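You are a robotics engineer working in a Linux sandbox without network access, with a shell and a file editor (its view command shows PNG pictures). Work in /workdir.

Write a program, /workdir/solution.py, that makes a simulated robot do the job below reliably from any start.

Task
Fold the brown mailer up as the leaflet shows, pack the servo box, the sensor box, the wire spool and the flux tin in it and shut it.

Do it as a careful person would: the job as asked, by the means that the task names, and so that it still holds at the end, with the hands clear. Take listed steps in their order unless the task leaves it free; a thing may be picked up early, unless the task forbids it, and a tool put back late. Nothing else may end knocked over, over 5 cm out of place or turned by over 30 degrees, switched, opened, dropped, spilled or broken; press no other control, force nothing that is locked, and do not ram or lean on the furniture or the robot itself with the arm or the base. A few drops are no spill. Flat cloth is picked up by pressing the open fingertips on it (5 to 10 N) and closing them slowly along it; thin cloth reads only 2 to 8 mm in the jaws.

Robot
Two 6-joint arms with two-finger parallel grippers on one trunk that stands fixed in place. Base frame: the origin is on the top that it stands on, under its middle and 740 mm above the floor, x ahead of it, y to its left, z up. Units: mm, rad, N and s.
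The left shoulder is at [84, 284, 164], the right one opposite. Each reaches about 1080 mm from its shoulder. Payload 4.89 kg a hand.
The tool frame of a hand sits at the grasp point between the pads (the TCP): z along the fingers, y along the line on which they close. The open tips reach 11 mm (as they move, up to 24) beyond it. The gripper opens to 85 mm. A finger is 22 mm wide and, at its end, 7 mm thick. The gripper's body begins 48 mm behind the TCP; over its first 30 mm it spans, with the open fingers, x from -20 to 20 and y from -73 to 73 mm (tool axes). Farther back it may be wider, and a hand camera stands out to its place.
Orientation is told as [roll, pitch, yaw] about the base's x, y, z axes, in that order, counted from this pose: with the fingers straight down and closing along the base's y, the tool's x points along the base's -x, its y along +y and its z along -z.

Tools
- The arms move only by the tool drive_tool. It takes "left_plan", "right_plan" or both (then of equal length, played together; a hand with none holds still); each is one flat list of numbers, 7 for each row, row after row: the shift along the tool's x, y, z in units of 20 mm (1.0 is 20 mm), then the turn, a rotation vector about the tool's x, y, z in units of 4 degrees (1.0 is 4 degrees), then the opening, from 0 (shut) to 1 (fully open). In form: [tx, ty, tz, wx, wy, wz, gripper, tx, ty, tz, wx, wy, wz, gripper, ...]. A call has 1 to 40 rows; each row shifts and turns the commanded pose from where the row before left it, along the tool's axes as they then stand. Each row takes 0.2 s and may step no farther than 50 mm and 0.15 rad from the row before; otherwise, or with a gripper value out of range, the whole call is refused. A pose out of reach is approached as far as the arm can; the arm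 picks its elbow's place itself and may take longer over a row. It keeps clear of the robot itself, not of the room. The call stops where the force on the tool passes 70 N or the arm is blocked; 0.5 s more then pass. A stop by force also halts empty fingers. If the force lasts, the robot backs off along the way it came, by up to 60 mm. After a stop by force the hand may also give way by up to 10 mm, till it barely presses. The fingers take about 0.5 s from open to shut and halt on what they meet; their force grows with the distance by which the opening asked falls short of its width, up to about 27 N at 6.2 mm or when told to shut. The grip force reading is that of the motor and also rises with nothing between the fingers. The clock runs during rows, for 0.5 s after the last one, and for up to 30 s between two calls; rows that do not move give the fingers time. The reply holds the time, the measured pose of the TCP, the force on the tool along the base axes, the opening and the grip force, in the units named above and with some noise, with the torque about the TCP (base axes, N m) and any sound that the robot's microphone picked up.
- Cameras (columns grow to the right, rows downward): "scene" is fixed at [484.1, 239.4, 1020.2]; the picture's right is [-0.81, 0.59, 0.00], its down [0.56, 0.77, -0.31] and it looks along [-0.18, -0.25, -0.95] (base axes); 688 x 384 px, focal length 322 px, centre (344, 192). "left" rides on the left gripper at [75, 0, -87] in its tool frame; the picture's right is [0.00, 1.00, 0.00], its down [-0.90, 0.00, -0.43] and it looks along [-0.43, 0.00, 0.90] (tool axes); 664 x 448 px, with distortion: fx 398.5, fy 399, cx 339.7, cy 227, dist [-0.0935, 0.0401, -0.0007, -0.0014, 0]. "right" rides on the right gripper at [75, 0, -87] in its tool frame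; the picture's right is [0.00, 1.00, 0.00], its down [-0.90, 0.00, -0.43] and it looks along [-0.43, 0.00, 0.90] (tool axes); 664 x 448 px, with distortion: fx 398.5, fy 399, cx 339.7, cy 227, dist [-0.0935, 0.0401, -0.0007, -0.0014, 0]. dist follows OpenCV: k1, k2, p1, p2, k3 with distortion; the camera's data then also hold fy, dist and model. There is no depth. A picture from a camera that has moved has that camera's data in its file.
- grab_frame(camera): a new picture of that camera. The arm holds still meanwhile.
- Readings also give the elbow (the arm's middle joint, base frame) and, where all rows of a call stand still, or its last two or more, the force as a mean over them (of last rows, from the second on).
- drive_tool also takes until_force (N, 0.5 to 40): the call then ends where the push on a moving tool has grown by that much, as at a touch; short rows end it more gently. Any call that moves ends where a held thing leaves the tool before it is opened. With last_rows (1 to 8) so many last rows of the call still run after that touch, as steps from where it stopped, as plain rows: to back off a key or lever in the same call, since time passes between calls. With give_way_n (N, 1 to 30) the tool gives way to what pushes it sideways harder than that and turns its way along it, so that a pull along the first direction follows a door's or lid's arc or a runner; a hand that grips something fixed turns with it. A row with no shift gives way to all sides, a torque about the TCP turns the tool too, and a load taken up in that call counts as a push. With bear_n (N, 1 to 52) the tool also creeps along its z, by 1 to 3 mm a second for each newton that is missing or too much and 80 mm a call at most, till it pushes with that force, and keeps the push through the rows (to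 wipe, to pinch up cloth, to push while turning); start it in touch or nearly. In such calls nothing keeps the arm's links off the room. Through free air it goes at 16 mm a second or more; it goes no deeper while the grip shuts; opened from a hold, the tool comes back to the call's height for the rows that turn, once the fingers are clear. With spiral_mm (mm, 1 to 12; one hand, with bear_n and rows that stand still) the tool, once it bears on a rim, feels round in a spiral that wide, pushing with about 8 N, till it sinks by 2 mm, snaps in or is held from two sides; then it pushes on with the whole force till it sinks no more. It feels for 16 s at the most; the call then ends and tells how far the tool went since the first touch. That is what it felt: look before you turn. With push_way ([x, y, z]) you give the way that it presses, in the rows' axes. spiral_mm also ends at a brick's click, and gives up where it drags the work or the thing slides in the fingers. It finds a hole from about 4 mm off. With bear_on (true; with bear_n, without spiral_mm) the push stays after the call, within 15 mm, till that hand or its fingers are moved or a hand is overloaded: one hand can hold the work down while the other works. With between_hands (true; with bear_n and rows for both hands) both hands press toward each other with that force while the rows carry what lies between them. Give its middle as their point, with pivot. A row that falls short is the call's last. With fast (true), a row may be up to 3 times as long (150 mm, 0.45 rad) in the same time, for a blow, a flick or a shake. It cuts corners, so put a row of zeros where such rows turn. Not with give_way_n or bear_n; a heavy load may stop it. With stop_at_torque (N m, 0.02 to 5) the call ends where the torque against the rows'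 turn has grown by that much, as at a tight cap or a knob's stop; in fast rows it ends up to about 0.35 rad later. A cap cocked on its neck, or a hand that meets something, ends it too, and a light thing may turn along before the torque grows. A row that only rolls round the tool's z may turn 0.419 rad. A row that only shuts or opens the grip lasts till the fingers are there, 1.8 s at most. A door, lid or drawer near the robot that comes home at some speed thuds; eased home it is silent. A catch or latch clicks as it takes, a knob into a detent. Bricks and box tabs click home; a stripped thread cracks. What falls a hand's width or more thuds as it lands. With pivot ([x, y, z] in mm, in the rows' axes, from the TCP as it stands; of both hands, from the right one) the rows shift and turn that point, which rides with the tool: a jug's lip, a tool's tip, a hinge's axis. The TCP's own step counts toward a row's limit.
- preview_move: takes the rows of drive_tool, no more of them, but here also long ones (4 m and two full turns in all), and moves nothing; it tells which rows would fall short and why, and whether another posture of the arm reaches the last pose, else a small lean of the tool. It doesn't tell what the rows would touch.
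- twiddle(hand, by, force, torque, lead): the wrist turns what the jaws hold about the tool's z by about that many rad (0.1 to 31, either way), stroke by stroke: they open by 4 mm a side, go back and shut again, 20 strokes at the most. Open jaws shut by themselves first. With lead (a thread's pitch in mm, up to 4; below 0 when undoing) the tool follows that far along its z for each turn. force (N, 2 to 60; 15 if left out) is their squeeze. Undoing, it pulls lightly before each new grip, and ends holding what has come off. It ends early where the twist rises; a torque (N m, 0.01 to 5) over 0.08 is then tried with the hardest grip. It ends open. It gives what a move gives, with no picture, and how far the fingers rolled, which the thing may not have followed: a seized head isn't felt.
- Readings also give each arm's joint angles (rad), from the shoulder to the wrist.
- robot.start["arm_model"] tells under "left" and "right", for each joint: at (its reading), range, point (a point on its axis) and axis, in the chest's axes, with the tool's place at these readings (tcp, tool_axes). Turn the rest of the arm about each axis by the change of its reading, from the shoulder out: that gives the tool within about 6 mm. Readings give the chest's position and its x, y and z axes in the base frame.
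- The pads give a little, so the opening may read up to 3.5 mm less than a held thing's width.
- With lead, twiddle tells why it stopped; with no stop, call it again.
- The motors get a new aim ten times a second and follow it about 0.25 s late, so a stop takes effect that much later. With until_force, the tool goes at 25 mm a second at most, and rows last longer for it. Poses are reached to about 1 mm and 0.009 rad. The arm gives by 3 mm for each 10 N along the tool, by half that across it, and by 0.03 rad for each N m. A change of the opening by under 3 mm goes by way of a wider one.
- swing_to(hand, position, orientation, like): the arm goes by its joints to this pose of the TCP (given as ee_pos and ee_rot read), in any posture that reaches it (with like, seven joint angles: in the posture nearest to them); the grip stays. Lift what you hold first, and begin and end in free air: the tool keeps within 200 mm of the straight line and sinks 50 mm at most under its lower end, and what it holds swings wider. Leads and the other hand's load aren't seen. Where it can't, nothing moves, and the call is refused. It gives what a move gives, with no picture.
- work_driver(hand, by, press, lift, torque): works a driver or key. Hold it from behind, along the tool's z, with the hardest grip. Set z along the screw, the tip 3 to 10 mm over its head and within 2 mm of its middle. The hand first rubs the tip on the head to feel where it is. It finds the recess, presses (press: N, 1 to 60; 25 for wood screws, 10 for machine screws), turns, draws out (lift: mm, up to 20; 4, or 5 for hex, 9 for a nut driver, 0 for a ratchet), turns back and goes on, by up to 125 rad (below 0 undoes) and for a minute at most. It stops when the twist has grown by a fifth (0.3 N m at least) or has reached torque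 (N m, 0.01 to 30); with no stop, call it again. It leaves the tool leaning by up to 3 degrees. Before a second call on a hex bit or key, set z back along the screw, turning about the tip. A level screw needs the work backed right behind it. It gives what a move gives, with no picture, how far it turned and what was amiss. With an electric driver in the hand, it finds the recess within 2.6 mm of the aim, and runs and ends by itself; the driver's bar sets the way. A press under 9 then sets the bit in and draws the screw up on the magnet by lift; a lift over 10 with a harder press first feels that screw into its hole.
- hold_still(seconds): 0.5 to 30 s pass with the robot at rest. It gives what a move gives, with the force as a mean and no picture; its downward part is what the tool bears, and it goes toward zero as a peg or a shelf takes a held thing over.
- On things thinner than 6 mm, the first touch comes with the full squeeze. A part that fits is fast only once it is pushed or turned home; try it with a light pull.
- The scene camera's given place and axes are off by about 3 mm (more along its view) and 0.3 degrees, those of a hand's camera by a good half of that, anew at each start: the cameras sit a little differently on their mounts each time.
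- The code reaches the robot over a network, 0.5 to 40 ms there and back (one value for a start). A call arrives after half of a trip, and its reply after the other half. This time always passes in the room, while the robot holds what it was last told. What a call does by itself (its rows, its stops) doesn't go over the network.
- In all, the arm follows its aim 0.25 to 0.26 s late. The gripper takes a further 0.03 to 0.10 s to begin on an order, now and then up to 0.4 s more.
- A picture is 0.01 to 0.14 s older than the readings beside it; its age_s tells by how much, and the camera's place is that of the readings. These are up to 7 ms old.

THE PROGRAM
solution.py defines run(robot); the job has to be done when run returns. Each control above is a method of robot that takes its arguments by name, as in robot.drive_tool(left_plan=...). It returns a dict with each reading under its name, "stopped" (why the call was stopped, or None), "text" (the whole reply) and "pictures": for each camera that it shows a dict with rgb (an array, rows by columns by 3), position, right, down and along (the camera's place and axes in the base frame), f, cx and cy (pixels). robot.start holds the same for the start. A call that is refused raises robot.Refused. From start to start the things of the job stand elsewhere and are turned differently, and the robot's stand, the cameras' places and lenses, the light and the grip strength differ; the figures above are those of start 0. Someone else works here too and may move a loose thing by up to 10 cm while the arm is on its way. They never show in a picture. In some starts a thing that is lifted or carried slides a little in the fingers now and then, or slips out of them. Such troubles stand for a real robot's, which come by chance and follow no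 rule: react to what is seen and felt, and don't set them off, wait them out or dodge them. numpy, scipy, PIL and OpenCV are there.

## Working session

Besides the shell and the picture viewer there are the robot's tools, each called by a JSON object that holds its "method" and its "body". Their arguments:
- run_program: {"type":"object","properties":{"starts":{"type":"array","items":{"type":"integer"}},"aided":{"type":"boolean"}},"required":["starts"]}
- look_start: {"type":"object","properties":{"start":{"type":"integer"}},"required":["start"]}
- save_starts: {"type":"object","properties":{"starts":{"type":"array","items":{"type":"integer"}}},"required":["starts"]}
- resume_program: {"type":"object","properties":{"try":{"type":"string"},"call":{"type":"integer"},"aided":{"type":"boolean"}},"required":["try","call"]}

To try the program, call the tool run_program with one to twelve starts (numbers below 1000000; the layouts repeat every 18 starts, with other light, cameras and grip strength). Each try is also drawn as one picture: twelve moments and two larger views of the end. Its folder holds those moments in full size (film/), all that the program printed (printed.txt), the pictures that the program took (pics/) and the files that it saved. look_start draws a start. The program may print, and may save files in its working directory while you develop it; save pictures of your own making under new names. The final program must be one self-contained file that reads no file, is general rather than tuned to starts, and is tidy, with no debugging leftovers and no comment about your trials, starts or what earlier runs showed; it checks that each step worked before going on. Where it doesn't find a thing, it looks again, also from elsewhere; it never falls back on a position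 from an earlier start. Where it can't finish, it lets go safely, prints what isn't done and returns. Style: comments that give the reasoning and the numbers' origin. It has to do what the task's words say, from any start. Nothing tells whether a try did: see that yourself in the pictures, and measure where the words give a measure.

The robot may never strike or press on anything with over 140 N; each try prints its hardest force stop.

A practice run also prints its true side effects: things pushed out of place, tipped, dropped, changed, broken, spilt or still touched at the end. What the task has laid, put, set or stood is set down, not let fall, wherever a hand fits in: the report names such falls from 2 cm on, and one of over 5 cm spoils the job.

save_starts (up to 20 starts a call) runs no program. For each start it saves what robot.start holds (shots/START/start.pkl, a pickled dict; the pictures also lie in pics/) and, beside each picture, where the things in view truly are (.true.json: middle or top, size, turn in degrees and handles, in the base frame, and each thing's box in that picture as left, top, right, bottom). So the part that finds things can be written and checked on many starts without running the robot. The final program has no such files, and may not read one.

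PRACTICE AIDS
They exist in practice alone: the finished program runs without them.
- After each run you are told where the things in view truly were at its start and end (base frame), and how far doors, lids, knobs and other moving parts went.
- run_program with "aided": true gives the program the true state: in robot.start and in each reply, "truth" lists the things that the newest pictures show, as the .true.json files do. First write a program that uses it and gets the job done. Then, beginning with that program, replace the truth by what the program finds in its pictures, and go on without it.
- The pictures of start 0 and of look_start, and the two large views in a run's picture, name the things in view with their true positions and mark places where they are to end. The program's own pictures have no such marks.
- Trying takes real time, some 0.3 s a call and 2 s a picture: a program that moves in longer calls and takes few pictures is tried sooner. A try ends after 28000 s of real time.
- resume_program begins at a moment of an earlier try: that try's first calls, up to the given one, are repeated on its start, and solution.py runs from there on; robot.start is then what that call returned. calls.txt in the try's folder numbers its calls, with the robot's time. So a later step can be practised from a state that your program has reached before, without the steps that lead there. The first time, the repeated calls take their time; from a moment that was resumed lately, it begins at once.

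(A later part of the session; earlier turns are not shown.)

```bash
cd /workdir && cat src/54_room.py src/58_things.py src/65_places.py
```

```text
# ---------------------------------------------------------------------------- finding the room
# Sizes as measured in the pictures.
TABLE = np.array([850.0, 1200.0])
BOARD, BOARD_TOP = np.array([190.0, 240.0]), 8.0
LEAFLET_WIDTH, LEAFLET_FOOT, LEAFLET_SLOPE = 420.0, 96.0, np.array([0, 170.0, 265.0])
MAP_REACH = 1250.0


def top_view(views, evidence, cell, height=0.0):
    """The views' mean evidence on a level plane, as a square map round the base frame's origin (rows along x)."""
    steps = np.arange(-MAP_REACH, MAP_REACH + cell / 2, cell)
    points = np.stack([*np.meshgrid(steps, steps, indexing="ij"), np.full((len(steps),) * 2, height)], -1)
    total = sum(view.read(evidence(view) * view.free, points) for view in views)
    return total / np.maximum(sum(view.read(view.free, points) for view in views), 1)


def best_place(evidence, cell, outlines, yaws, border=0.0):
    """The (x, y, yaw) at which some outlines gather most evidence on a map while a border round
    them gathers least, and the mean evidence that they gather there."""
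    half = int((max(length(np.asarray(o)).max() for o in outlines) + border) / cell) + 2
    rows, columns = [np.flatnonzero((evidence > 0.3).any(axis)) for axis in (1, 0)]
    if not len(rows):
        return np.zeros(3), 0.0
    corner = np.maximum([rows[0] - half, columns[0] - half], 0)
    evidence, best = evidence[corner[0]:rows[-1] + half, corner[1]:columns[-1] + half].astype(np.float32), (-np.inf,)
    for yaw in yaws:
        shape = np.zeros((2 * half + 1,) * 2, np.float32)
        for outline in outlines:
            corners = (np.asarray(outline) @ turn(EZ, yaw)[:2, :2].T / cell + half)[:, ::-1]
            cv2.fillConvexPoly(shape, np.round(16 * corners).astype(np.int32), 1, shift=4)
        around = cv2.dilate(shape, np.ones((2 * int(border / cell) + 1,) * 2)) - shape
        scores = cv2.filter2D(evidence, -1, shape - 0.7 * around, borderType=cv2.BORDER_CONSTANT) / shape.sum()
        best = max(best, (scores.max(), yaw, np.unravel_index(scores.argmax(), scores.shape)))
    return np.array([*((corner + best[2]) * cell - MAP_REACH), best[1]]), best[0]


def climb(score, start, steps, rounds=4):
    """A local maximum of a function of arrays of places, by grids that get finer."""
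    offsets = np.array(sorted(itertools.product((-1, 0, 1), repeat=len(start)), key=np.count_nonzero))
    place, steps = np.array(start, float), np.array(steps, float)
    for _ in range(40):
        scores = score(place + offsets * steps)
        place = place + offsets[scores.argmax()] * steps
        if scores.argmax() == 0:
            steps, rounds = steps / 2, rounds - 1
            if not rounds:
                break
    return place, scores.max()


def centred(size):
    return rectangle(-size[0] / 2, size[0] / 2, -size[1] / 2, size[1] / 2)


def find_table(views):
    # What is neither green nor brown may still lie on the table, so it counts for less.
    evidence = top_view(views, lambda v: v.green + 0.4 * v.brown - 0.5 * (1 - v.green - v.brown), 10.0)
    yaw = best_place(evidence, 10.0, [centred(TABLE)], range(0, 180, 4))[0][2]
    place = best_place(evidence, 10.0, [centred(TABLE)], yaw + np.arange(-3, 3.1, 0.5))[0]
    return Slab(place * [1, 1, 0], turn(EZ, place[2]), centred(TABLE), 0.0)


def leaflet_slab(place):
    axes = turn(EZ, place[2])
    up = axes @ unit(LEAFLET_SLOPE)
    return Slab(place * [1, 1, 0] - LEAFLET_FOOT * axes[:, 1], np.column_stack([axes[:, 0], up, np.cross(axes[:, 0], up)]),
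                rectangle(-LEAFLET_WIDTH / 2, LEAFLET_WIDTH / 2, 0, length(LEAFLET_SLOPE)), 5.0)


def leaflet_points(across, up):
    """Points of the leaflet's face in its own frame, from shares of its width and its height."""
    return np.outer(np.ravel(across) - 0.5, EX) * LEAFLET_WIDTH + np.outer(up, LEAFLET_SLOPE) - LEAFLET_FOOT * EY


def find_leaflet(views, table):
    """The leaflet leans back on its stand. It has to hide the table wherever that looks white, and nowhere where it looks green."""
    maps = []
    for view in views:
        rays = view.rays(4)
        on_table = view.enlarged(table.distance(view.eye + rays * (view.eye[2] / np.maximum(-rays[..., 2:], 1e-3))) < 1)
        green = view.green * view.free > 0.5
        table_light = np.median(view.light[green]) if green.sum() > 2000 else np.median(view.light) - 0.6
        white = (1 - view.green - view.brown) * ramp(view.light - table_light, 0.2, 0.45)
        maps.append(cv2.GaussianBlur(((white * on_table - 1.5 * view.green) * view.free).astype(np.float32), (0, 0), 3))

    def score(places, count):
        points, axes = placed(places, leaflet_points(*np.meshgrid(*[(np.arange(n) + 0.5) / n for n in (count + count // 3, count)])))
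        normals, total = axes @ unit(np.cross(EX, LEAFLET_SLOPE)), 0
        for view, image in zip(views, maps):
            # Each point stands for as much of the table as its piece of the leaflet hides.
            rays = points - view.eye
            area = np.abs(_dot(rays, normals[:, None])) / length(rays) * np.minimum(view.eye[2] / np.maximum(-rays[..., 2], 1), 2) ** 2
            total = total + (view.read(image, points) * area).mean(1)
        return total

    spots = [table.at(x, y)[:2] for x in np.arange(-330, 331, 44) for y in np.arange(-400, 401, 50)]
    facing = np.degrees(np.arctan2(*table.axes[1::-1, 0])) + 90
    places = np.array([(*spot, facing + side + off) for spot in spots for side in (0, 180) for off in range(-45, 46, 15)])
    starts = places[np.argsort(-score(places, 6))[:4]]
    place, cover = max((climb(lambda p: score(p, 18), start, (20, 20, 6)) for start in starts), key=lambda found: found[1])
    return climb(lambda p: leaflet_edges(views, p), place, (6, 6, 2))[0], cover


def leaflet_edges(views, places):
    """How sharply the table's green ends at the leaflet's edges, for an array of places."""
    total, along = 0, np.linspace(0.03, 0.97, 20)
    for by in (0.006, 0.012, 0.024):
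        ends = [np.repeat([inset, 1 - inset], len(along)) for inset in (by, -by)]
        rims = [placed(places, leaflet_points(np.r_[along, along, end], np.r_[end, along, along]))[0] for end in ends]
        for view in views:
            (inside, inside_free), (outside, outside_free) = [view.read_all([view.green, view.free], rim) for rim in rims]
            total = total + ((outside - inside) * inside_free * outside_free).sum(1)
    return total


def brown_map(views, table, height):
    def evidence(view):
        return view.brown - view.green - 0.3 * (1 - view.green - view.brown)
    steps = np.arange(-MAP_REACH, MAP_REACH + 2.5, 5.0)
    near = table.distance(np.stack([*np.meshgrid(steps, steps, indexing="ij"), np.zeros((len(steps),) * 2)], -1)) < 150
    return top_view(views, evidence, 5.0, height) * near


def find_blank(views, table):
    outlines = [panel[3] for panel in PANELS.values()]
    return best_place(brown_map(views, table, CARD), 5.0, outlines, range(0, 360, 5), 15.0)


def find_board(views, table, mailer):
    for slab in mailer.slabs().values():
        views = [view.without(slab.corners()) for view in views]
    return best_place(brown_map(views, table, BOARD_TOP), 5.0, [centred(BOARD)], range(0, 180, 4), 15.0)


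# The table stands in a corner. The building's parts as blocks, measured in the pictures from the table's middle:
# the ranges toward the wall behind the leaflet, toward the wall at the packing board's end, and upward.
BUILDING = {"back wall": ((425, 1400), (-3000, 3000), (-100, 2000)),
            "side wall": ((-3000, 3000), (600, 1600), (-100, 2000)),
            "shelf": ((193, 425), (-3000, 600), (728, 2000)),
            "window": ((-3000, -355), (550, 600), (215, 2000)),
            "next table's load": ((-425, 425), (-3000, -700), (-100, 110))}


def walls_by(table, leaflet, board):
    signs = np.sign(_dot(table.axes.T[:2], np.array([heading(leaflet[2] + 90), board * [1, 1, 0] - table.origin])))
    return [Slab(table.origin + np.mean(z) * EZ, table.axes, rectangle(*x, *y) * signs, np.ptp(z) / 2) for x, y, z in BUILDING.values()]

# ---------------------------------------------------------------------------- the things to pack
def ring(radius, z, count=20):
    return np.array([radius * heading(angle) + z * EZ for angle in np.arange(count) * 360 / count])


def frame(half_x, half_y, z):
    corners = np.array(rectangle(-half_x, half_x, -half_y, half_y))
    points = np.linspace(corners, np.roll(corners, -1, 0), 12)[1:-1].reshape(-1, 2)
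    return np.column_stack([points, np.full(len(points), z)])


class Thing:
    """A small box or a round thing, known by its colour: a hue and a least saturation in the plane of a
    View's two ratios. Its marks are rings of points that have to show that colour, or must not."""

    def __init__(self, name, size, hue, saturation, spot, rings=()):
        self.name, self.size, self.hue, self.saturation, self.spot = name, np.array(size, float), hue, saturation, spot
        self.round, self.width, self.height = bool(rings), size[0], size[2]
        self.place, self.foot, self.packed, self.missed_at = None, BOARD_TOP, False, np.full(2, np.inf)
        marks = ([(ring(radius, self.height), sign) for radius, sign in rings]
                 or [(frame(*(self.size[:2] / 2 - 1.5 * sign), self.height), sign) for sign in SIDES])
        self.marks = np.vstack([points for points, _ in marks])
        self.signs = np.concatenate([np.full(len(points), sign) for points, sign in marks])
        nearest_side = (np.abs(self.marks[:, :2]) - self.size[:2] / 2).argmax(1)
        self.outward = np.sign(self.marks) * np.eye(3)[nearest_side] * (not self.round)

    def slab(self):
        outline = ring(self.width / 2, 0, 12)[:, :2] if self.round else centred(self.size)
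        return Slab([*self.place[:2], self.foot + self.height / 2], turn(EZ, self.place[2]), outline, self.height / 2)

    def grips(self, leans=(0,)):
        """Ways to grip this thing, as (the camera's heading from the thing's own, lean toward it, width).
        Only an upright grip over a box's length is of use in the mailer."""
        sides = [(camera, self.width) for camera in (range(0, 360, 20) if self.round else (90, -90))]
        sides += [(camera, self.size[1]) for camera in (0, 180) if any(leans) and not self.round]
        return [(camera, lean, width) for camera, width in sides for lean in leans]

    def gripped(self, camera, lean, width):
        """The tool's pose for a grip. Leaning pads reach past the middle, so that their lowest corners are there."""
        side = self.place[2] + camera
        R = tool_axes(side, lean, side)
        tips = np.r_[self.place[:2], self.foot + GRIP_HEIGHT + TIP[0] * abs(R[2, 0])] - 0.7 * TIP[0] * np.sign(lean) * heading(side)
        return tips - tip_reach(width) * R[:, 2], R

    def colour(self, view, pixel):
        """Where a view has this thing's colour, with the white label of a box filled in; a pixel is so many mm."""
        a, b = view.ratios[..., 0], view.ratios[..., 1]
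        off_hue = np.abs(wrap(np.degrees(np.arctan2(b, a)) - self.hue[0]))
        image = ramp(off_hue, 1.3 * self.hue[1], self.hue[1]) * ramp(np.hypot(a, b), 0.8 * self.saturation, 1.2 * self.saturation)
        image = (image * view.free).astype(np.float32)
        return image if self.round else cv2.morphologyEx(image, cv2.MORPH_CLOSE, np.ones((int(9 / pixel) * 2 + 1,) * 2))

    def scores(self, view, image, feet, axes):
        """For arrays of poses: the share of the coloured marks that show the colour, less that of the others.
        Where a side of a box faces the camera, the colour ends at its lower edge."""
        points, outward = feet[:, None] + self.marks @ np.swapaxes(axes, 1, 2), self.outward @ np.swapaxes(axes, 1, 2)
        points = points - (_dot(outward, view.eye - points) > 0)[..., None] * self.height * axes[:, None, :, 2]
        values, free = view.read_all([image, view.free], points)
        shares = [(values * free)[..., side].sum(-1) / np.maximum(free[..., side].sum(-1), 0.8 * side.sum())
                  for side in (self.signs > 0, self.signs < 0)]
        return shares[0] - shares[1]

    def sought(self, view, support):
        """The best (score, place, foot) in a view. support gives the height of what lies under a point, or None off the table."""
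        def on_plane(pixel, z):
            ray = (pixel - view.centre) / view.focal @ view.axes[:2] + view.axes[2]
            return view.eye + ray * (z - view.eye[2]) / min(ray[2], -0.05)

        pixel = length(on_plane(view.centre, self.height) - view.eye) / view.focal[0]
        image, best = self.colour(view, pixel), (0.0, None, None)
        _, _, sizes, middles = cv2.connectedComponentsWithStats((image > 0.5).astype(np.uint8))
        blobs = [i for i in np.argsort(-sizes[:, 4]) if i and sizes[i, 4] * pixel ** 2 > 80]
        for middle in middles[blobs[:5]]:
            foot = support(on_plane(middle, self.height + CARD))
            if foot is None:
                continue
            start = on_plane(middle, foot + self.height * (1 if self.round else 0.6))[:2]
            places = [np.r_[start, yaw] for yaw in ([0] if self.round else range(0, 180, 45))]
            for blur in (3.0, 0.8):
                soft = cv2.GaussianBlur(image, (0, 0), max(blur / pixel, 0.5))
                score, place = max((climb(lambda p: self.scores(view, soft, p * [1, 1, 0] + foot * EZ, placed(p, EZ[None])[1]), place,
                                          blur * np.array([1, 1, 0 if self.round else 3]), 2)[::-1] for place in places),
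                                   key=lambda found: found[0])
                places = [place]
            best = max(best, (score, place, foot), key=lambda found: found[0])
        return best

    def slide_in(self, view, p, R):
        """How far this thing lies off the middle of the fingers that hold it, along the tool's x."""
        image, slides = self.colour(view, 0.3), np.arange(-14, 14.1, 0.5)
        feet = p + (tip_reach(self.width) + GRIP_HEIGHT) * R[:, 2] + np.outer(slides, R[:, 0])
        scores = self.scores(view, cv2.GaussianBlur(image, (0, 0), 3), feet, R[None, :, [1, 0, 2]] * [1, 1, -1])
        return slides[np.argmax(scores - 0.005 * np.abs(slides))]


def things_to_pack():
    """The boxes lie side by side in the middle of the floor and go in first, for the fingers need
    the room at their ends; the round things then stand there, and are held from front and back."""
    return [Thing("servo box", (52, 36, 18), (58, 32), 0.22, (0, -19)),
            Thing("sensor box", (50, 34, 17), (180, 24), 0.42, (0, 24)),
            Thing("wire spool", (38, 38, 18), (-99, 13), 0.55, (-51, 1), [(11.5, -1), (16.3, 1), (21, -1)]),
            Thing("flux tin", (39, 39, 17), (-42, 17), 0.33, (51, 1), [(15.2, 1), (18.2, -1)])]
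# ---------------------------------------------------------------------------- choosing a place
GRID = np.array([28.0, 28.0, 15.0])  # steps in x, y and yaw
SWEEP = np.array([1.0, 1.0, 2.0])  # mm that count for one of each
WIDE_BERTH = 16.0  # mm more than the due gap that a sliding mailer keeps where it can


def roominess(room, place):
    """A merit for keeping the mailer away from the table's edges, and from the mast and the arms' feet, where little can be done with it."""
    feet = np.hypot(place[0] - ARM_BASE[0], abs(place[1]) + ARM_BASE[1])
    return np.minimum([feet - 310, length(place[:2]) - 250, 2 * (room.on_table(place * [1, 1, 0]) - 150)], 0).sum() / 35


class Places:
    """The places on a grid round the present one to which the mailer can be slid over the table."""

    def __init__(self, room, mailer, grips, holding=None):
        # Fingertips that only press on the card can shift it a little way, and cannot turn it.
        turns, grid = (range(24), GRID) if grips[0].clamps else ([0], GRID / 2)
        cells = np.array(list(itertools.product(range(-19, 20), range(-19, 20), turns)))
        places = mailer.place + cells * grid
        self.room, self.outline, rims = room, rim_points(mailer.folds, 12), rim_points(mailer.folds)
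        # From a tight spot the mailer may be taken anywhere that is no tighter.
        least = min(0, room.card_slack(mailer.origin + rims @ mailer.axes.T)) - 0.01
        free = room.on_table(places * [1, 1, 0]) >= min(75, room.on_table(mailer.origin))
        for some in (rims[::12], rims):
            chunks = np.array_split(places[free], free.sum() * len(some) // 20000 + 1)
            berth = np.concatenate([room.card_slack(placed(chunk, some)[0]) for chunk in chunks])
            free[free] = berth >= least
        cells, self.places, narrow = cells[free], places[free], ramp(berth[berth >= least], WIDE_BERTH, 0)
        index = np.full((41, 41, 24), -1)
        index[tuple(cells.T)] = np.arange(len(cells))
        self.start = index[0, 0, 0]
        steps = np.array([step for step in itertools.product((-1, 0, 1), repeat=3) if step > (0, 0, 0)])
        neighbours = index[tuple(((cells[:, None] + steps) % index.shape).T)].T
        first, step = np.nonzero(neighbours >= 0)
        second, legs = neighbours[first, step], length(steps * grid * SWEEP)[step]
        legs = legs * (1 + narrow[first] + narrow[second])
        self.costs, self.ways = np.full(len(cells), np.inf), {}
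        for hand, grip in itertools.product(HANDS, grips):
            if holding != (hand, grip) and self._slack(hand, grip, mailer.place[None], slice(None), False)[0].min() < 0:
                continue
            slack, q = self._slack(hand, grip, self.places, [1], True)
            slack = slack.min(1)
            slack[self.start] = max(slack[self.start], 1)
            good = (np.minimum(slack[first], slack[second]) > 0) & (np.abs(q[first, 0] - q[second, 0]).max(1) < 1)
            weights = legs * (1 - comfort(np.maximum(slack[second], 1)))
            graph = csr_matrix((weights[good], (first[good], second[good])), (len(cells),) * 2)
            costs = dijkstra(graph, False, self.start) + 100 * grip.cost + (0 if holding == (hand, grip) else 250)
            self.ways.update({i: (hand, grip, graph) for i in np.flatnonzero(costs < self.costs)})
            self.costs = np.minimum(self.costs, costs)

    def _slack(self, hand, grip, places, keys, rough):
        p, axes = placed(places, grip.p[keys])
        slack, q = self.room.pose_slack(hand, p, axes[:, None] @ grip.R[keys], grip.opening, rough)[:2]
        if not grip.clamps:  # a press on card that overhangs the table would tip the mailer off
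            slack = np.minimum(slack, self.room.on_table(placed(places, grip.p[3:] + TIP[2] * grip.R[3, :, 2])[0]) - 45)
        return slack, q

    def best(self, merit_at, good_enough, tries=150):
        """The (merit, hand, grip, chain of places) that leads to a place of high merit, or None.
        Places are sampled, near ones first, and later more and more around the best so far."""
        rng, best, untried = np.random.default_rng(0), None, np.isfinite(self.costs)
        for attempt in range(4 * tries):
            if not untried.any() or (best and (best[0] > good_enough or attempt > tries)):
                break
            weights = untried / (self.costs + 100) ** 2
            if best and attempt % 2:
                offsets = self.places - self.places[best[1]]
                offsets[:, 2] = wrap(offsets[:, 2])
                weights = untried / (length(offsets * SWEEP) + 20) ** 6
            i = rng.choice(len(weights), p=weights / weights.sum())
            untried[i] = False
            merit = merit_at(self.places[i]) - self.costs[i] / 500
            if np.isfinite(merit) and (best is None or merit > best[0]):
                best = merit, i
        if best is None:
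            return None
        hand, grip, graph = self.ways[best[1]]
        return best[0], hand, grip, self._chain(graph, best[1])

    def _chain(self, graph, goal):
        """Between two places a rim may cut a corner. Such legs are made dear, till the cheapest chain has no new ones."""
        checked = set()
        for _ in range(60):
            before, chain = dijkstra(graph, False, self.start, return_predecessors=True)[1], [goal]
            while chain[0] != self.start:
                chain.insert(0, before[chain[0]])
            legs = {leg if graph[leg] else leg[::-1] for leg in zip(chain, chain[1:])} - checked
            for a, b in legs:
                way = self.places[b] - self.places[a]
                passed = placed(self.places[a] + np.linspace(0, [*way[:2], wrap(way[2])], 7), self.outline)[0]
                graph[a, b] += max(WIDE_BERTH - self.room.card_slack(passed).min(), 0) ** 2
            if not legs:
                break
            checked |= legs
        return self.places[chain]
```

```bash
cd /workdir && sed -n 1,330p src/60_moves.py
```

```text
# ---------------------------------------------------------------------------- moves
TIP = np.array([11.0, 4.7, 23.8])  # half width, half thickness and reach of the shut fingertips


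# A crease that is held for some seconds keeps this share of its bend and springs back by the rest.
SET_SHARE = 0.59
GRIP_HEIGHT = 5.0  # of the fingertips above the foot of a thing that they pick up


class Move:
    """One way for one hand to do a piece of work, as key poses in the mailer's frame. It comes
    in from free air at the first key and is back in free air at the last.

    A key is (position, axes, folds): folds are the crease angles that the mailer has then."""

    def __init__(self, keys, opening=0.0, touches=(), cost=0.0, clamps=False, **details):
        self.p, self.R = np.array([k[0] for k in keys]), np.array([k[1] for k in keys])
        self.folds = [k[2] for k in keys]
        self.openings = np.broadcast_to(opening, len(keys))
        self.opening, self.touches, self.cost, self.clamps = self.openings.max(), touches, cost, clamps
        self.snug = 0.0  # how much the gripper's balls overstate it in a place where it is known to fit
        self.newtons = 7.0  # about how hard it pushes
        self.entry = self.p, self.R  # differs for a hold that moves its panel once it has it
        self.__dict__.update(details)

    def poses(self, mailer, entering=False):
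        return list(zip(*mailer.to_base(*(self.entry if entering else (self.p, self.R)))))


def card_slack(slabs, p, R, opening, touches=()):
    """By how much a gripper keeps more than its due gap from the card and the table. Its pads
    are left out for the panels that they are meant to touch, and for those that lie flat."""
    balls, radii = place_gripper(p, R, opening)
    raised = standing(slabs)
    free = [slab for name, slab in raised.items() if name not in touches]
    touched = [slab for name, slab in raised.items() if name in touches]
    heights = balls[..., 2] - radii
    return np.minimum.reduce([slab_gap(free, balls, radii) - CARD_GAP,
                              slab_gap(touched, balls[..., PAD_BALLS:, :], radii[PAD_BALLS:]),
                              heights[..., PAD_BALLS:].min(-1) - CARD - CARD_GAP,
                              10 * (heights.min(-1) + 1.5)])


def tip_against(R, point, way, opening=0.0, finger=0):
    """The TCP position at which the fingertips, pushing that way, just touch a point: both of
    them shut, or one (at plus or minus y) of the open hand."""
    along, half = R.T[:2] @ way, TIP[:2] / [1, 1 + abs(finger)]
    corner = R[:, :2] @ (half * np.tanh(4 * along))
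    corner += way * (half @ np.abs(along) - corner @ way)
    return point - corner - R @ [0, finger * (opening / 2 + half[1]), tip_reach(opening)]


def flap_tool(outward, lean=0.0, sideways=0.0, spin=0.0):
    """Tool axes for work on a flap: the flat side of the fingers faces the flap, the wrist
    leans away from it and sideways along its crease."""
    out = heading(outward)
    return turn(np.cross(EZ, out), lean) @ turn(out, sideways) @ tool_axes(outward + spin)


def pushing(folds, slab, way, edge, R, overlap, rides, *finger):
    """The key at which the fingers push a panel at the point edge of its free rim, reaching
    past the rim by overlap. If the rim rides on fingers that stand steeper than the panel,
    the overlap is taken along them."""
    rim, inward = slab.at(*edge, -CARD / 2), slab.axes[:, 2]
    along = slab.axes[:, :2] @ way
    if rides and R[:, 2] @ inward < 0:
        across = np.cross(along, inward)
        along = -unit(R[:, 2] - across * (R[:, 2] @ across))
        inward = np.cross(across, along)
    return tip_against(R, rim - overlap * along, inward, *finger), R, folds


def backed_off(key, by, folds=None):
    """The key moved by a vector, or by a distance back along the fingers."""
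    p, R, own = key
    return p + (by if np.ndim(by) else -by * R[:, 2]), R, folds or own


def pressing(tips, R, opening, cost, folds=None, touches=()):
    key = tips - tip_reach(opening) * R[:, 2], R, folds
    above = backed_off(key, 8 * EZ)
    return Move([backed_off(above, 90), backed_off(above, 30), above, key], opening, touches, cost)


def presses(name, xs, ys, opening):
    """Ways to hold the blank by pressing a panel on the table with both fingertips, which are
    spread so that it cannot swivel round them. They keep out of the slots at the floor's ends."""
    moves, panel = [], fold_up(FLAT)[name]
    for x, y, side, lean in itertools.product(xs, ys, range(0, 360, 30), (0, 15, -15, 28, -28, 40, -40)):
        R = tool_axes(side, lean, side)
        tips = np.array([x, y, CARD + TIP[0] * abs(np.sin(np.radians(lean)))])
        both = tips[:2] + np.outer(SIDES, R[:2, 1]) * opening / 2
        if (both @ panel.normals.T - panel.offsets).max() < -12 and np.abs(np.abs(both[:, 0]) - SIDE_X).min() > 23:
            moves.append(pressing(tips, R, opening, abs(lean) / 20))
    return moves


def clamps(points, along, opening, leans=(0, 15, 30, -15, -30)):
    """Ways to hold the mailer by gripping an upright wall that runs along a heading, with the fingertips
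    at one of some points."""
    moves = []
    for point, camera, lean in itertools.product(points, (0, 180), leans):
        R = tool_axes(along + camera, lean, along)
        key = point - TIP[2] * R[:, 2], R, None
        moves.append(Move([backed_off(key, 100), backed_off(key, 55), backed_off(key, 15), key], opening,
                          cost=abs(lean) / 25, clamps=True))
    return moves


def ear_clamps(folds, s):
    """The back wall sags under the lid, and then its ears stand too high for a side flap to be rolled over them.
    These holds take it by one ear and set it just short of upright: past that, the flap would jam on it."""
    holds = clamps([(s * EAR_X, y, 24) for y in (26, 36)], 90, 24, (0, -10, -20, -30, -40))
    for hold in holds:
        hold.entry, (hold.p, hold.R) = [with_back_wall(hold.p, hold.R, angle - 90) for angle in (folds["back"], BACK_HELD)]
    return holds


def with_back_wall(p, R, degrees):
    """Poses that ride along as the back wall is raised by so much."""
    crease, rise = np.array([0, WALL_Y, CARD / 2]), turn(EX, degrees)
    return crease + (p - crease) @ rise.T, rise @ R


BACK_HELD = 87.5  # a side flap passes between about 84 and 90 degrees
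ON_FLOOR = presses("floor", (-54, -27, 0, 27, 54), (-28, 0, 28), 54)
ON_SIDE_FLAPS = [hold for s in SIDES for hold in presses(("inner", s), (s * 185,), (-10, 10), 54)]
ON_LID = presses("lid", (-30, 0, 30), (180, 200), 54)
ON_FRONT = clamps([(x, -WALL_Y, 28) for x in (-50, -28, 28, 50)], 0, 26)
ON_DOUBLE_WALL = {s: clamps([(s * DOUBLE_WALL_X, y, 28) for y in (0, -20, 20)], 90, 36) for s in SIDES}


def picks(folds, names, edges, angle, newtons):
    """Ways to start a flap that lies flat: the fingertips press on its rim, toward its crease
    (or pair of creases), and take it up by friction. The lift itself is done by feel."""
    moves, out = [], np.array([*PANELS[names[-1]][2], 0.0])
    outward, raised = np.degrees(np.arctan2(out[1], out[0])), {**folds, **{n: angle / len(names) for n in names}}
    crease = np.mean([PANELS[n][1] for n in names], 0)
    for edge, sideways, spin in itertools.product(edges, (0, 12, -12, 24, -24), (0, 180)):
        R = flap_tool(outward, 0, sideways, spin)
        low = np.array([0, 0, TIP[1] * abs(np.sin(np.radians(sideways)))]) - TIP[2] * R[:, 2] + TIP[0] * out
        start = np.array([*edge, 0.0]) + low + 6 * out + 6 * EZ, R, folds
        end = fold_up(raised)[names[-1]].at(*edge, -CARD / 2) + low, R, raised
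        free = backed_off(end, 28 * out)
        moves.append(Move([backed_off(start, 60 * EZ), start, end, free, backed_off(free, 40 * EZ)], touches=names,
                          cost=abs(sideways) / 12, angle=angle, out=out, radius=(edge - crease) @ out[:2], newtons=newtons))
    return moves


def between(folds, changes, count):
    """So many steps of folds, ending at the changed ones."""
    return [{**folds, **{name: folds[name] + t * (angle - folds[name]) for name, angle in changes.items()}}
            for t in np.arange(1, count + 1) / count]


def with_clear_entry(moves):
    """On its way in a hand must not come down on a rim, the place of which is known to about 5 mm.
    So it comes in farther from its flap if that helps, or not at all."""
    raised = list(standing(fold_up(moves[0].folds[0])).values())
    p, R = np.array([move.p[:3] for move in moves]), np.array([move.R[:1] for move in moves])
    shifts = np.array([0, 4, 8, 12])[:, None, None] * unit(p[:, 1] - p[:, 2])
    lines = np.linspace(p[:, 0], p[:, 1], 7, axis=1) + shifts[:, :, None]
    gaps = np.minimum(slab_gap(raised, *place_gripper(lines, R, moves[0].openings[0])).min(-1), 10)
    for i, move in enumerate(moves):
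        move.p[:2] += shifts[gaps[:, i].argmax(), i]
        move.cost += (10 - gaps[:, i].max()) / 2
    return [move for move, gap in zip(moves, gaps.max(0)) if gap > min(5, gaps.max() - 1)]


def sweeps(stages, peak, ways, touches, rides=True, heights=None, leave=16, turn_within=1.8, opening=0.0):
    """Moves that push a flap through a list of stages, each (folds, the panel pushed, how far
    from the flap's rim), and pause at the peak one. Each way is (a point of the rim, the
    tool's axes at the start and at the peak, a cost)."""
    slabs = [fold_up(folds)[name] for folds, name, _ in stages]
    way = PANELS[stages[0][1]][2]
    first_push, last_push = slabs[0].axes[:, 2], slabs[-1].axes[:, 2]
    normals = np.array([slab.axes[:, 2] for slab in slabs])
    turned = np.r_[0, np.cumsum(length(np.diff(normals, axis=0)))]
    turned = np.minimum(turned / min(turn_within, 0.75 * turned[peak]), 1)
    moves = []
    for edge, first, last, cost in ways:
        twist = Rotation.from_matrix(last @ first.T).as_rotvec()
        tools = Rotation.from_rotvec(turned[:, None] * twist).as_matrix() @ first
        finger = -np.sign(first[:2, 1] @ way) if opening else 0
        keys = [pushing(folds, slab, way, edge, R, overlap, rides, opening, finger)
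                for (folds, _, overlap), slab, R in zip(stages, slabs, tools)]
        if heights is not None:
            keys = [(p * [1, 1, 0] + EZ * (h + TIP @ np.abs(R[2])), R, folds) for (p, R, folds), h in zip(keys, heights)]
        near = backed_off(keys[0], -16 * unit(first_push * [1, 1, 0] if first_push[2] > 0 else first_push))
        free = backed_off(keys[-1], -leave * last_push)
        moves.append(Move([backed_off(near, 60), near] + keys + [free, backed_off(free, 70)], opening, touches,
                          cost=cost, peak=peak + 2))
    return with_clear_entry(moves)


def stages_of(name, overlap, folds, changes, count, last_overlap=None):
    overlaps = np.linspace(overlap, overlap if last_overlap is None else last_overlap, count + 1)[1:]
    return [(f, name, o) for f, o in zip(between(folds, changes, count), overlaps)]


# A wall stays upright only after it was bent to 150 degrees. From 135 on its ears meet the side
# flaps and have to bend backward, which takes 11 N; the arm gives by 3 degrees' worth under that.
WALL_OVERBEND, EARS_FOULED = 153.0, -30.0


def overbent(folds, wall):
    return {**folds, wall: WALL_OVERBEND, **{(wall + " ear", s): EARS_FOULED for s in SIDES}}


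def sprung_back(folds, before):
    return {name: SET_SHARE * angle if angle != before[name] else angle for name, angle in folds.items()}


def front_pushes(folds):
    """At the end the fingertips slide toward the crease, so that they press nearly straight down."""
    over, peak = {**folds, "front": 130}, overbent(folds, "front")
    there = [(folds, "front", 11)] + stages_of("front", 11, folds, over, 8) + stages_of("front", 11, over, peak, 3, 19)
    back = stages_of("front", 19, peak, sprung_back(peak, folds), 4, 11)
    ways = [((x, -WALL_Y - WALL_HEIGHT), *[flap_tool(-90, lean, sideways, spin)] * 2, abs(sideways) / 12 + abs(lean - 15) / 20)
            for x, lean, sideways, spin in itertools.product((-50, -30, 30, 50), (0, 15, 30), (0, 20, -20), (0, 180))]
    return sweeps(there + back, len(there) - 1, ways, ["front"])


LID_STOPPED = 82.0  # how steep the lid stands while it leans on the holding hand


def _lid_raised(folds, count, angle):
    """A push on the far end of a chain of panels bends the crease with the longest lever, and the
    others only give a little."""
    loaded = {**folds, "back": folds["back"] + 12, "lid": folds["lid"] + 9, "tuck": folds["tuck"] + 4}
    return [(folds, "tuck", 15), (loaded, "tuck", 15)] + stages_of("tuck", 15, loaded, {**loaded, "back": angle}, count)


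def _lid_ways(leans, spins):
    return [((x, TUCK_END), flap_tool(90, lean, sideways, spin), flap_tool(90, last_lean, sideways, spin),
             abs(sideways) / 20 + abs(x) / 40)
            for x, (lean, last_lean), sideways, spin in itertools.product((0, -35, 35), leans, (0, 20, -20), spins)]


def back_raises(folds):
    """The back wall is raised by the lid and the tuck flap on it."""
    there = _lid_raised(folds, 8, 92)
    back = stages_of("tuck", 15, there[-1][0], {**folds, "back": SET_SHARE * 92}, 4)
    return sweeps(there + back, len(there) - 1, _lid_ways(((0, 0), (12, 12), (25, 25)), (0, 180)), ["tuck", "lid"])


def back_overbends(folds):
    """The fingertips stand the lid up, slide down it and overbend the wall itself. The holding hand
    stops the lid meanwhile, so that it is bent backward and stays out of the way from then on."""
    there = _lid_raised(folds, 3, 84)
    up, slid = there[-1][0], {**folds, "back": 96, "lid": -4}
    over = {**slid, "back": 130, "lid": LID_STOPPED - 130}
    peak = {**overbent(folds, "back"), "lid": LID_STOPPED - WALL_OVERBEND}
    rest = sprung_back(peak, folds)
    eased = {**rest, "back": 120}
    there += ([({**up, "back": 88, "lid": 6}, "lid", 58), ({**slid, "back": 92, "lid": 2}, "lid", 110), (slid, "back", 174)]
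              + stages_of("back", 174, slid, over, 3) + stages_of("back", 174, over, peak, 3, 184))
    back = (stages_of("back", 184, peak, eased, 3, 174) + [(eased, "lid", 130)] + stages_of("lid", 70, eased, rest, 3))
    return sweeps(there + back, len(there) - 1, _lid_ways(((25, 38), (38, 38), (25, 46), (38, 46)), (0, 30, -30, 90, -90)),
                  ["tuck", "lid", "back"], leave=50)


def lid_stops(folds):
    """Ways to press on the floor with shut fingers so that the lid meets the hand at about that steepness."""
    holds = []
    for x, y, camera, lean, side in itertools.product((-40, 0, 40), (-21, -14, -7, 0), range(-150, 0, 30), (15, 22, 30), (-60, -90, -120)):
        R = tool_axes(camera, lean, side)
        holds.append(pressing(np.array([x, y, CARD + TIP[:2] @ np.abs(R[2, :2])]), R, 0.0, lean / 40))
    balls = place_gripper(np.array([h.p[3] for h in holds]), np.array([h.R[3] for h in holds]), 0.0)
    gaps = [slab_gap([slabs[name] for name in ("back", "lid", "tuck")], *balls)
            for slabs in (fold_up({**folds, "back": 150, "lid": steep - 150}) for steep in LID_STOPPED + np.array([-20, -10, 0, 10]))]
    return [hold for hold, gap in zip(holds, np.transpose(gaps)) if gap[:3].min() > 0 > gap[3]]


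def ear_pushes(folds, name, angle=150):
    """An ear is pushed low down. At first the fingertips rise, so that it does not dig into the floor;
    then they sink, or it would pull its wall over backward."""
    s, toward, peak = name[1], np.sign(PANELS[name][1][1]), {**folds, name: angle}
    stages = ([(folds, name, 13)] + stages_of(name, 13, folds, peak, 10)
              + stages_of(name, 13, peak, sprung_back(peak, folds), 3))
    out, inward = (0 if s > 0 else 180), -s * toward
    leans = [(lean, aside) * 2 for lean, aside in ((0, 0), (15, 0), (28, 0), (40, 0), (20, 50), (20, -50))]
    leans += [(lean, 0, 25, 45) for lean in (0, 20, 35)]
    ways = [((s * 141.5, toward * 74), tool_axes(side, lean, out + inward * aside), tool_axes(side, last_lean, out + inward * last_aside),
             (lean + last_lean) / 60) for (lean, aside, last_lean, last_aside), side in itertools.product(leans, range(0, 360, 30))]
    return sweeps(stages, 10, ways, [name], rides=False, heights=[11, 11, 12, 14, 17, 20, 20, *np.linspace(18, 8, 7)])


ROLL_OPENING, ASTRIDE = 56.0, 34.0


def _side_raised(folds, s, count):
    outer, top, inner = ("outer", s), ("top", s), ("inner", s)
    loaded = {**folds, outer: max(folds[outer], 12) + 2, top: folds[top] + 6, inner: folds[inner] + 5}
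    return [(loaded, inner, 14)] + stages_of(inner, 14, loaded, {outer: 90}, count)


def side_raises(folds, s):
    """The side flap comes up about its innermost crease till it meets the ears."""
    there = _side_raised(folds, s, 6)
    back = stages_of(("inner", s), 14, there[-1][0], sprung_back(there[-1][0], folds), 3)
    ways = [((s * INNER_END, y), *[flap_tool(90 - 90 * s, lean, s * sideways, spin) for lean in (30, last_lean)],
             abs(sideways) / 12 + abs(y) / 12)
            for y, last_lean, sideways, spin in itertools.product((0, -12), (0, 15), (0, 12, 24, -12), (0, 180))]
    return sweeps(there + back, len(there) - 1, ways, [("inner", s), ("top", s)])


def side_rolls(folds, s):
    """The inner finger of the open hand rolls the flap over the ears and down into the box. Pushed close to
    its creases, the flap bends at the first of them as far as it can; as it sinks, the finger drags toward
    its rim, which keeps the outer wall drawn in. Then the hand stands astride the double wall."""
    top, inner = ("top", s), ("inner", s)
    there = [(folds, inner, 14)] + _side_raised(folds, s, 3)
    for changes, overlaps, count in (({top: 92, inner: 14}, (14, 28), 5), ({top: 97, inner: 56}, (28, 8), 5)):
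        there += stages_of(inner, overlaps[0], there[-1][0], changes, count, overlaps[1])
    ways = [((s * INNER_END, y), *[turn(EX, sideways) @ tool_axes(camera, lean, 90 - 90 * s) for lean in (first_lean, 0)],
             abs(sideways) / 12 + abs(y) / 12)
            for y, first_lean, sideways, camera in itertools.product((0, -10), (30, 20), (0, 10, 20, -10), (90, -90))]
    moves = []
    for move in sweeps(there, len(there) - 1, ways, [], turn_within=3.3, opening=ROLL_OPENING):
        keys = list(zip(move.p, move.R, move.folds))[:move.peak + 1]
        moves.append(_with_pinch(keys, [ROLL_OPENING] * len(keys), s, move.cost, move.peak))
    return moves


def _astride(s, y, R, height, opening):
    """The TCP position at which the outer finger lies on the outer wall, its tip at that height."""
    tips = np.array([s * (SIDE_X + CARD / 2 + 1 - opening / 2), y, height + TIP[0] * abs(R[2, 0])])
    return tips - tip_reach(opening) * R[:, 2]
```

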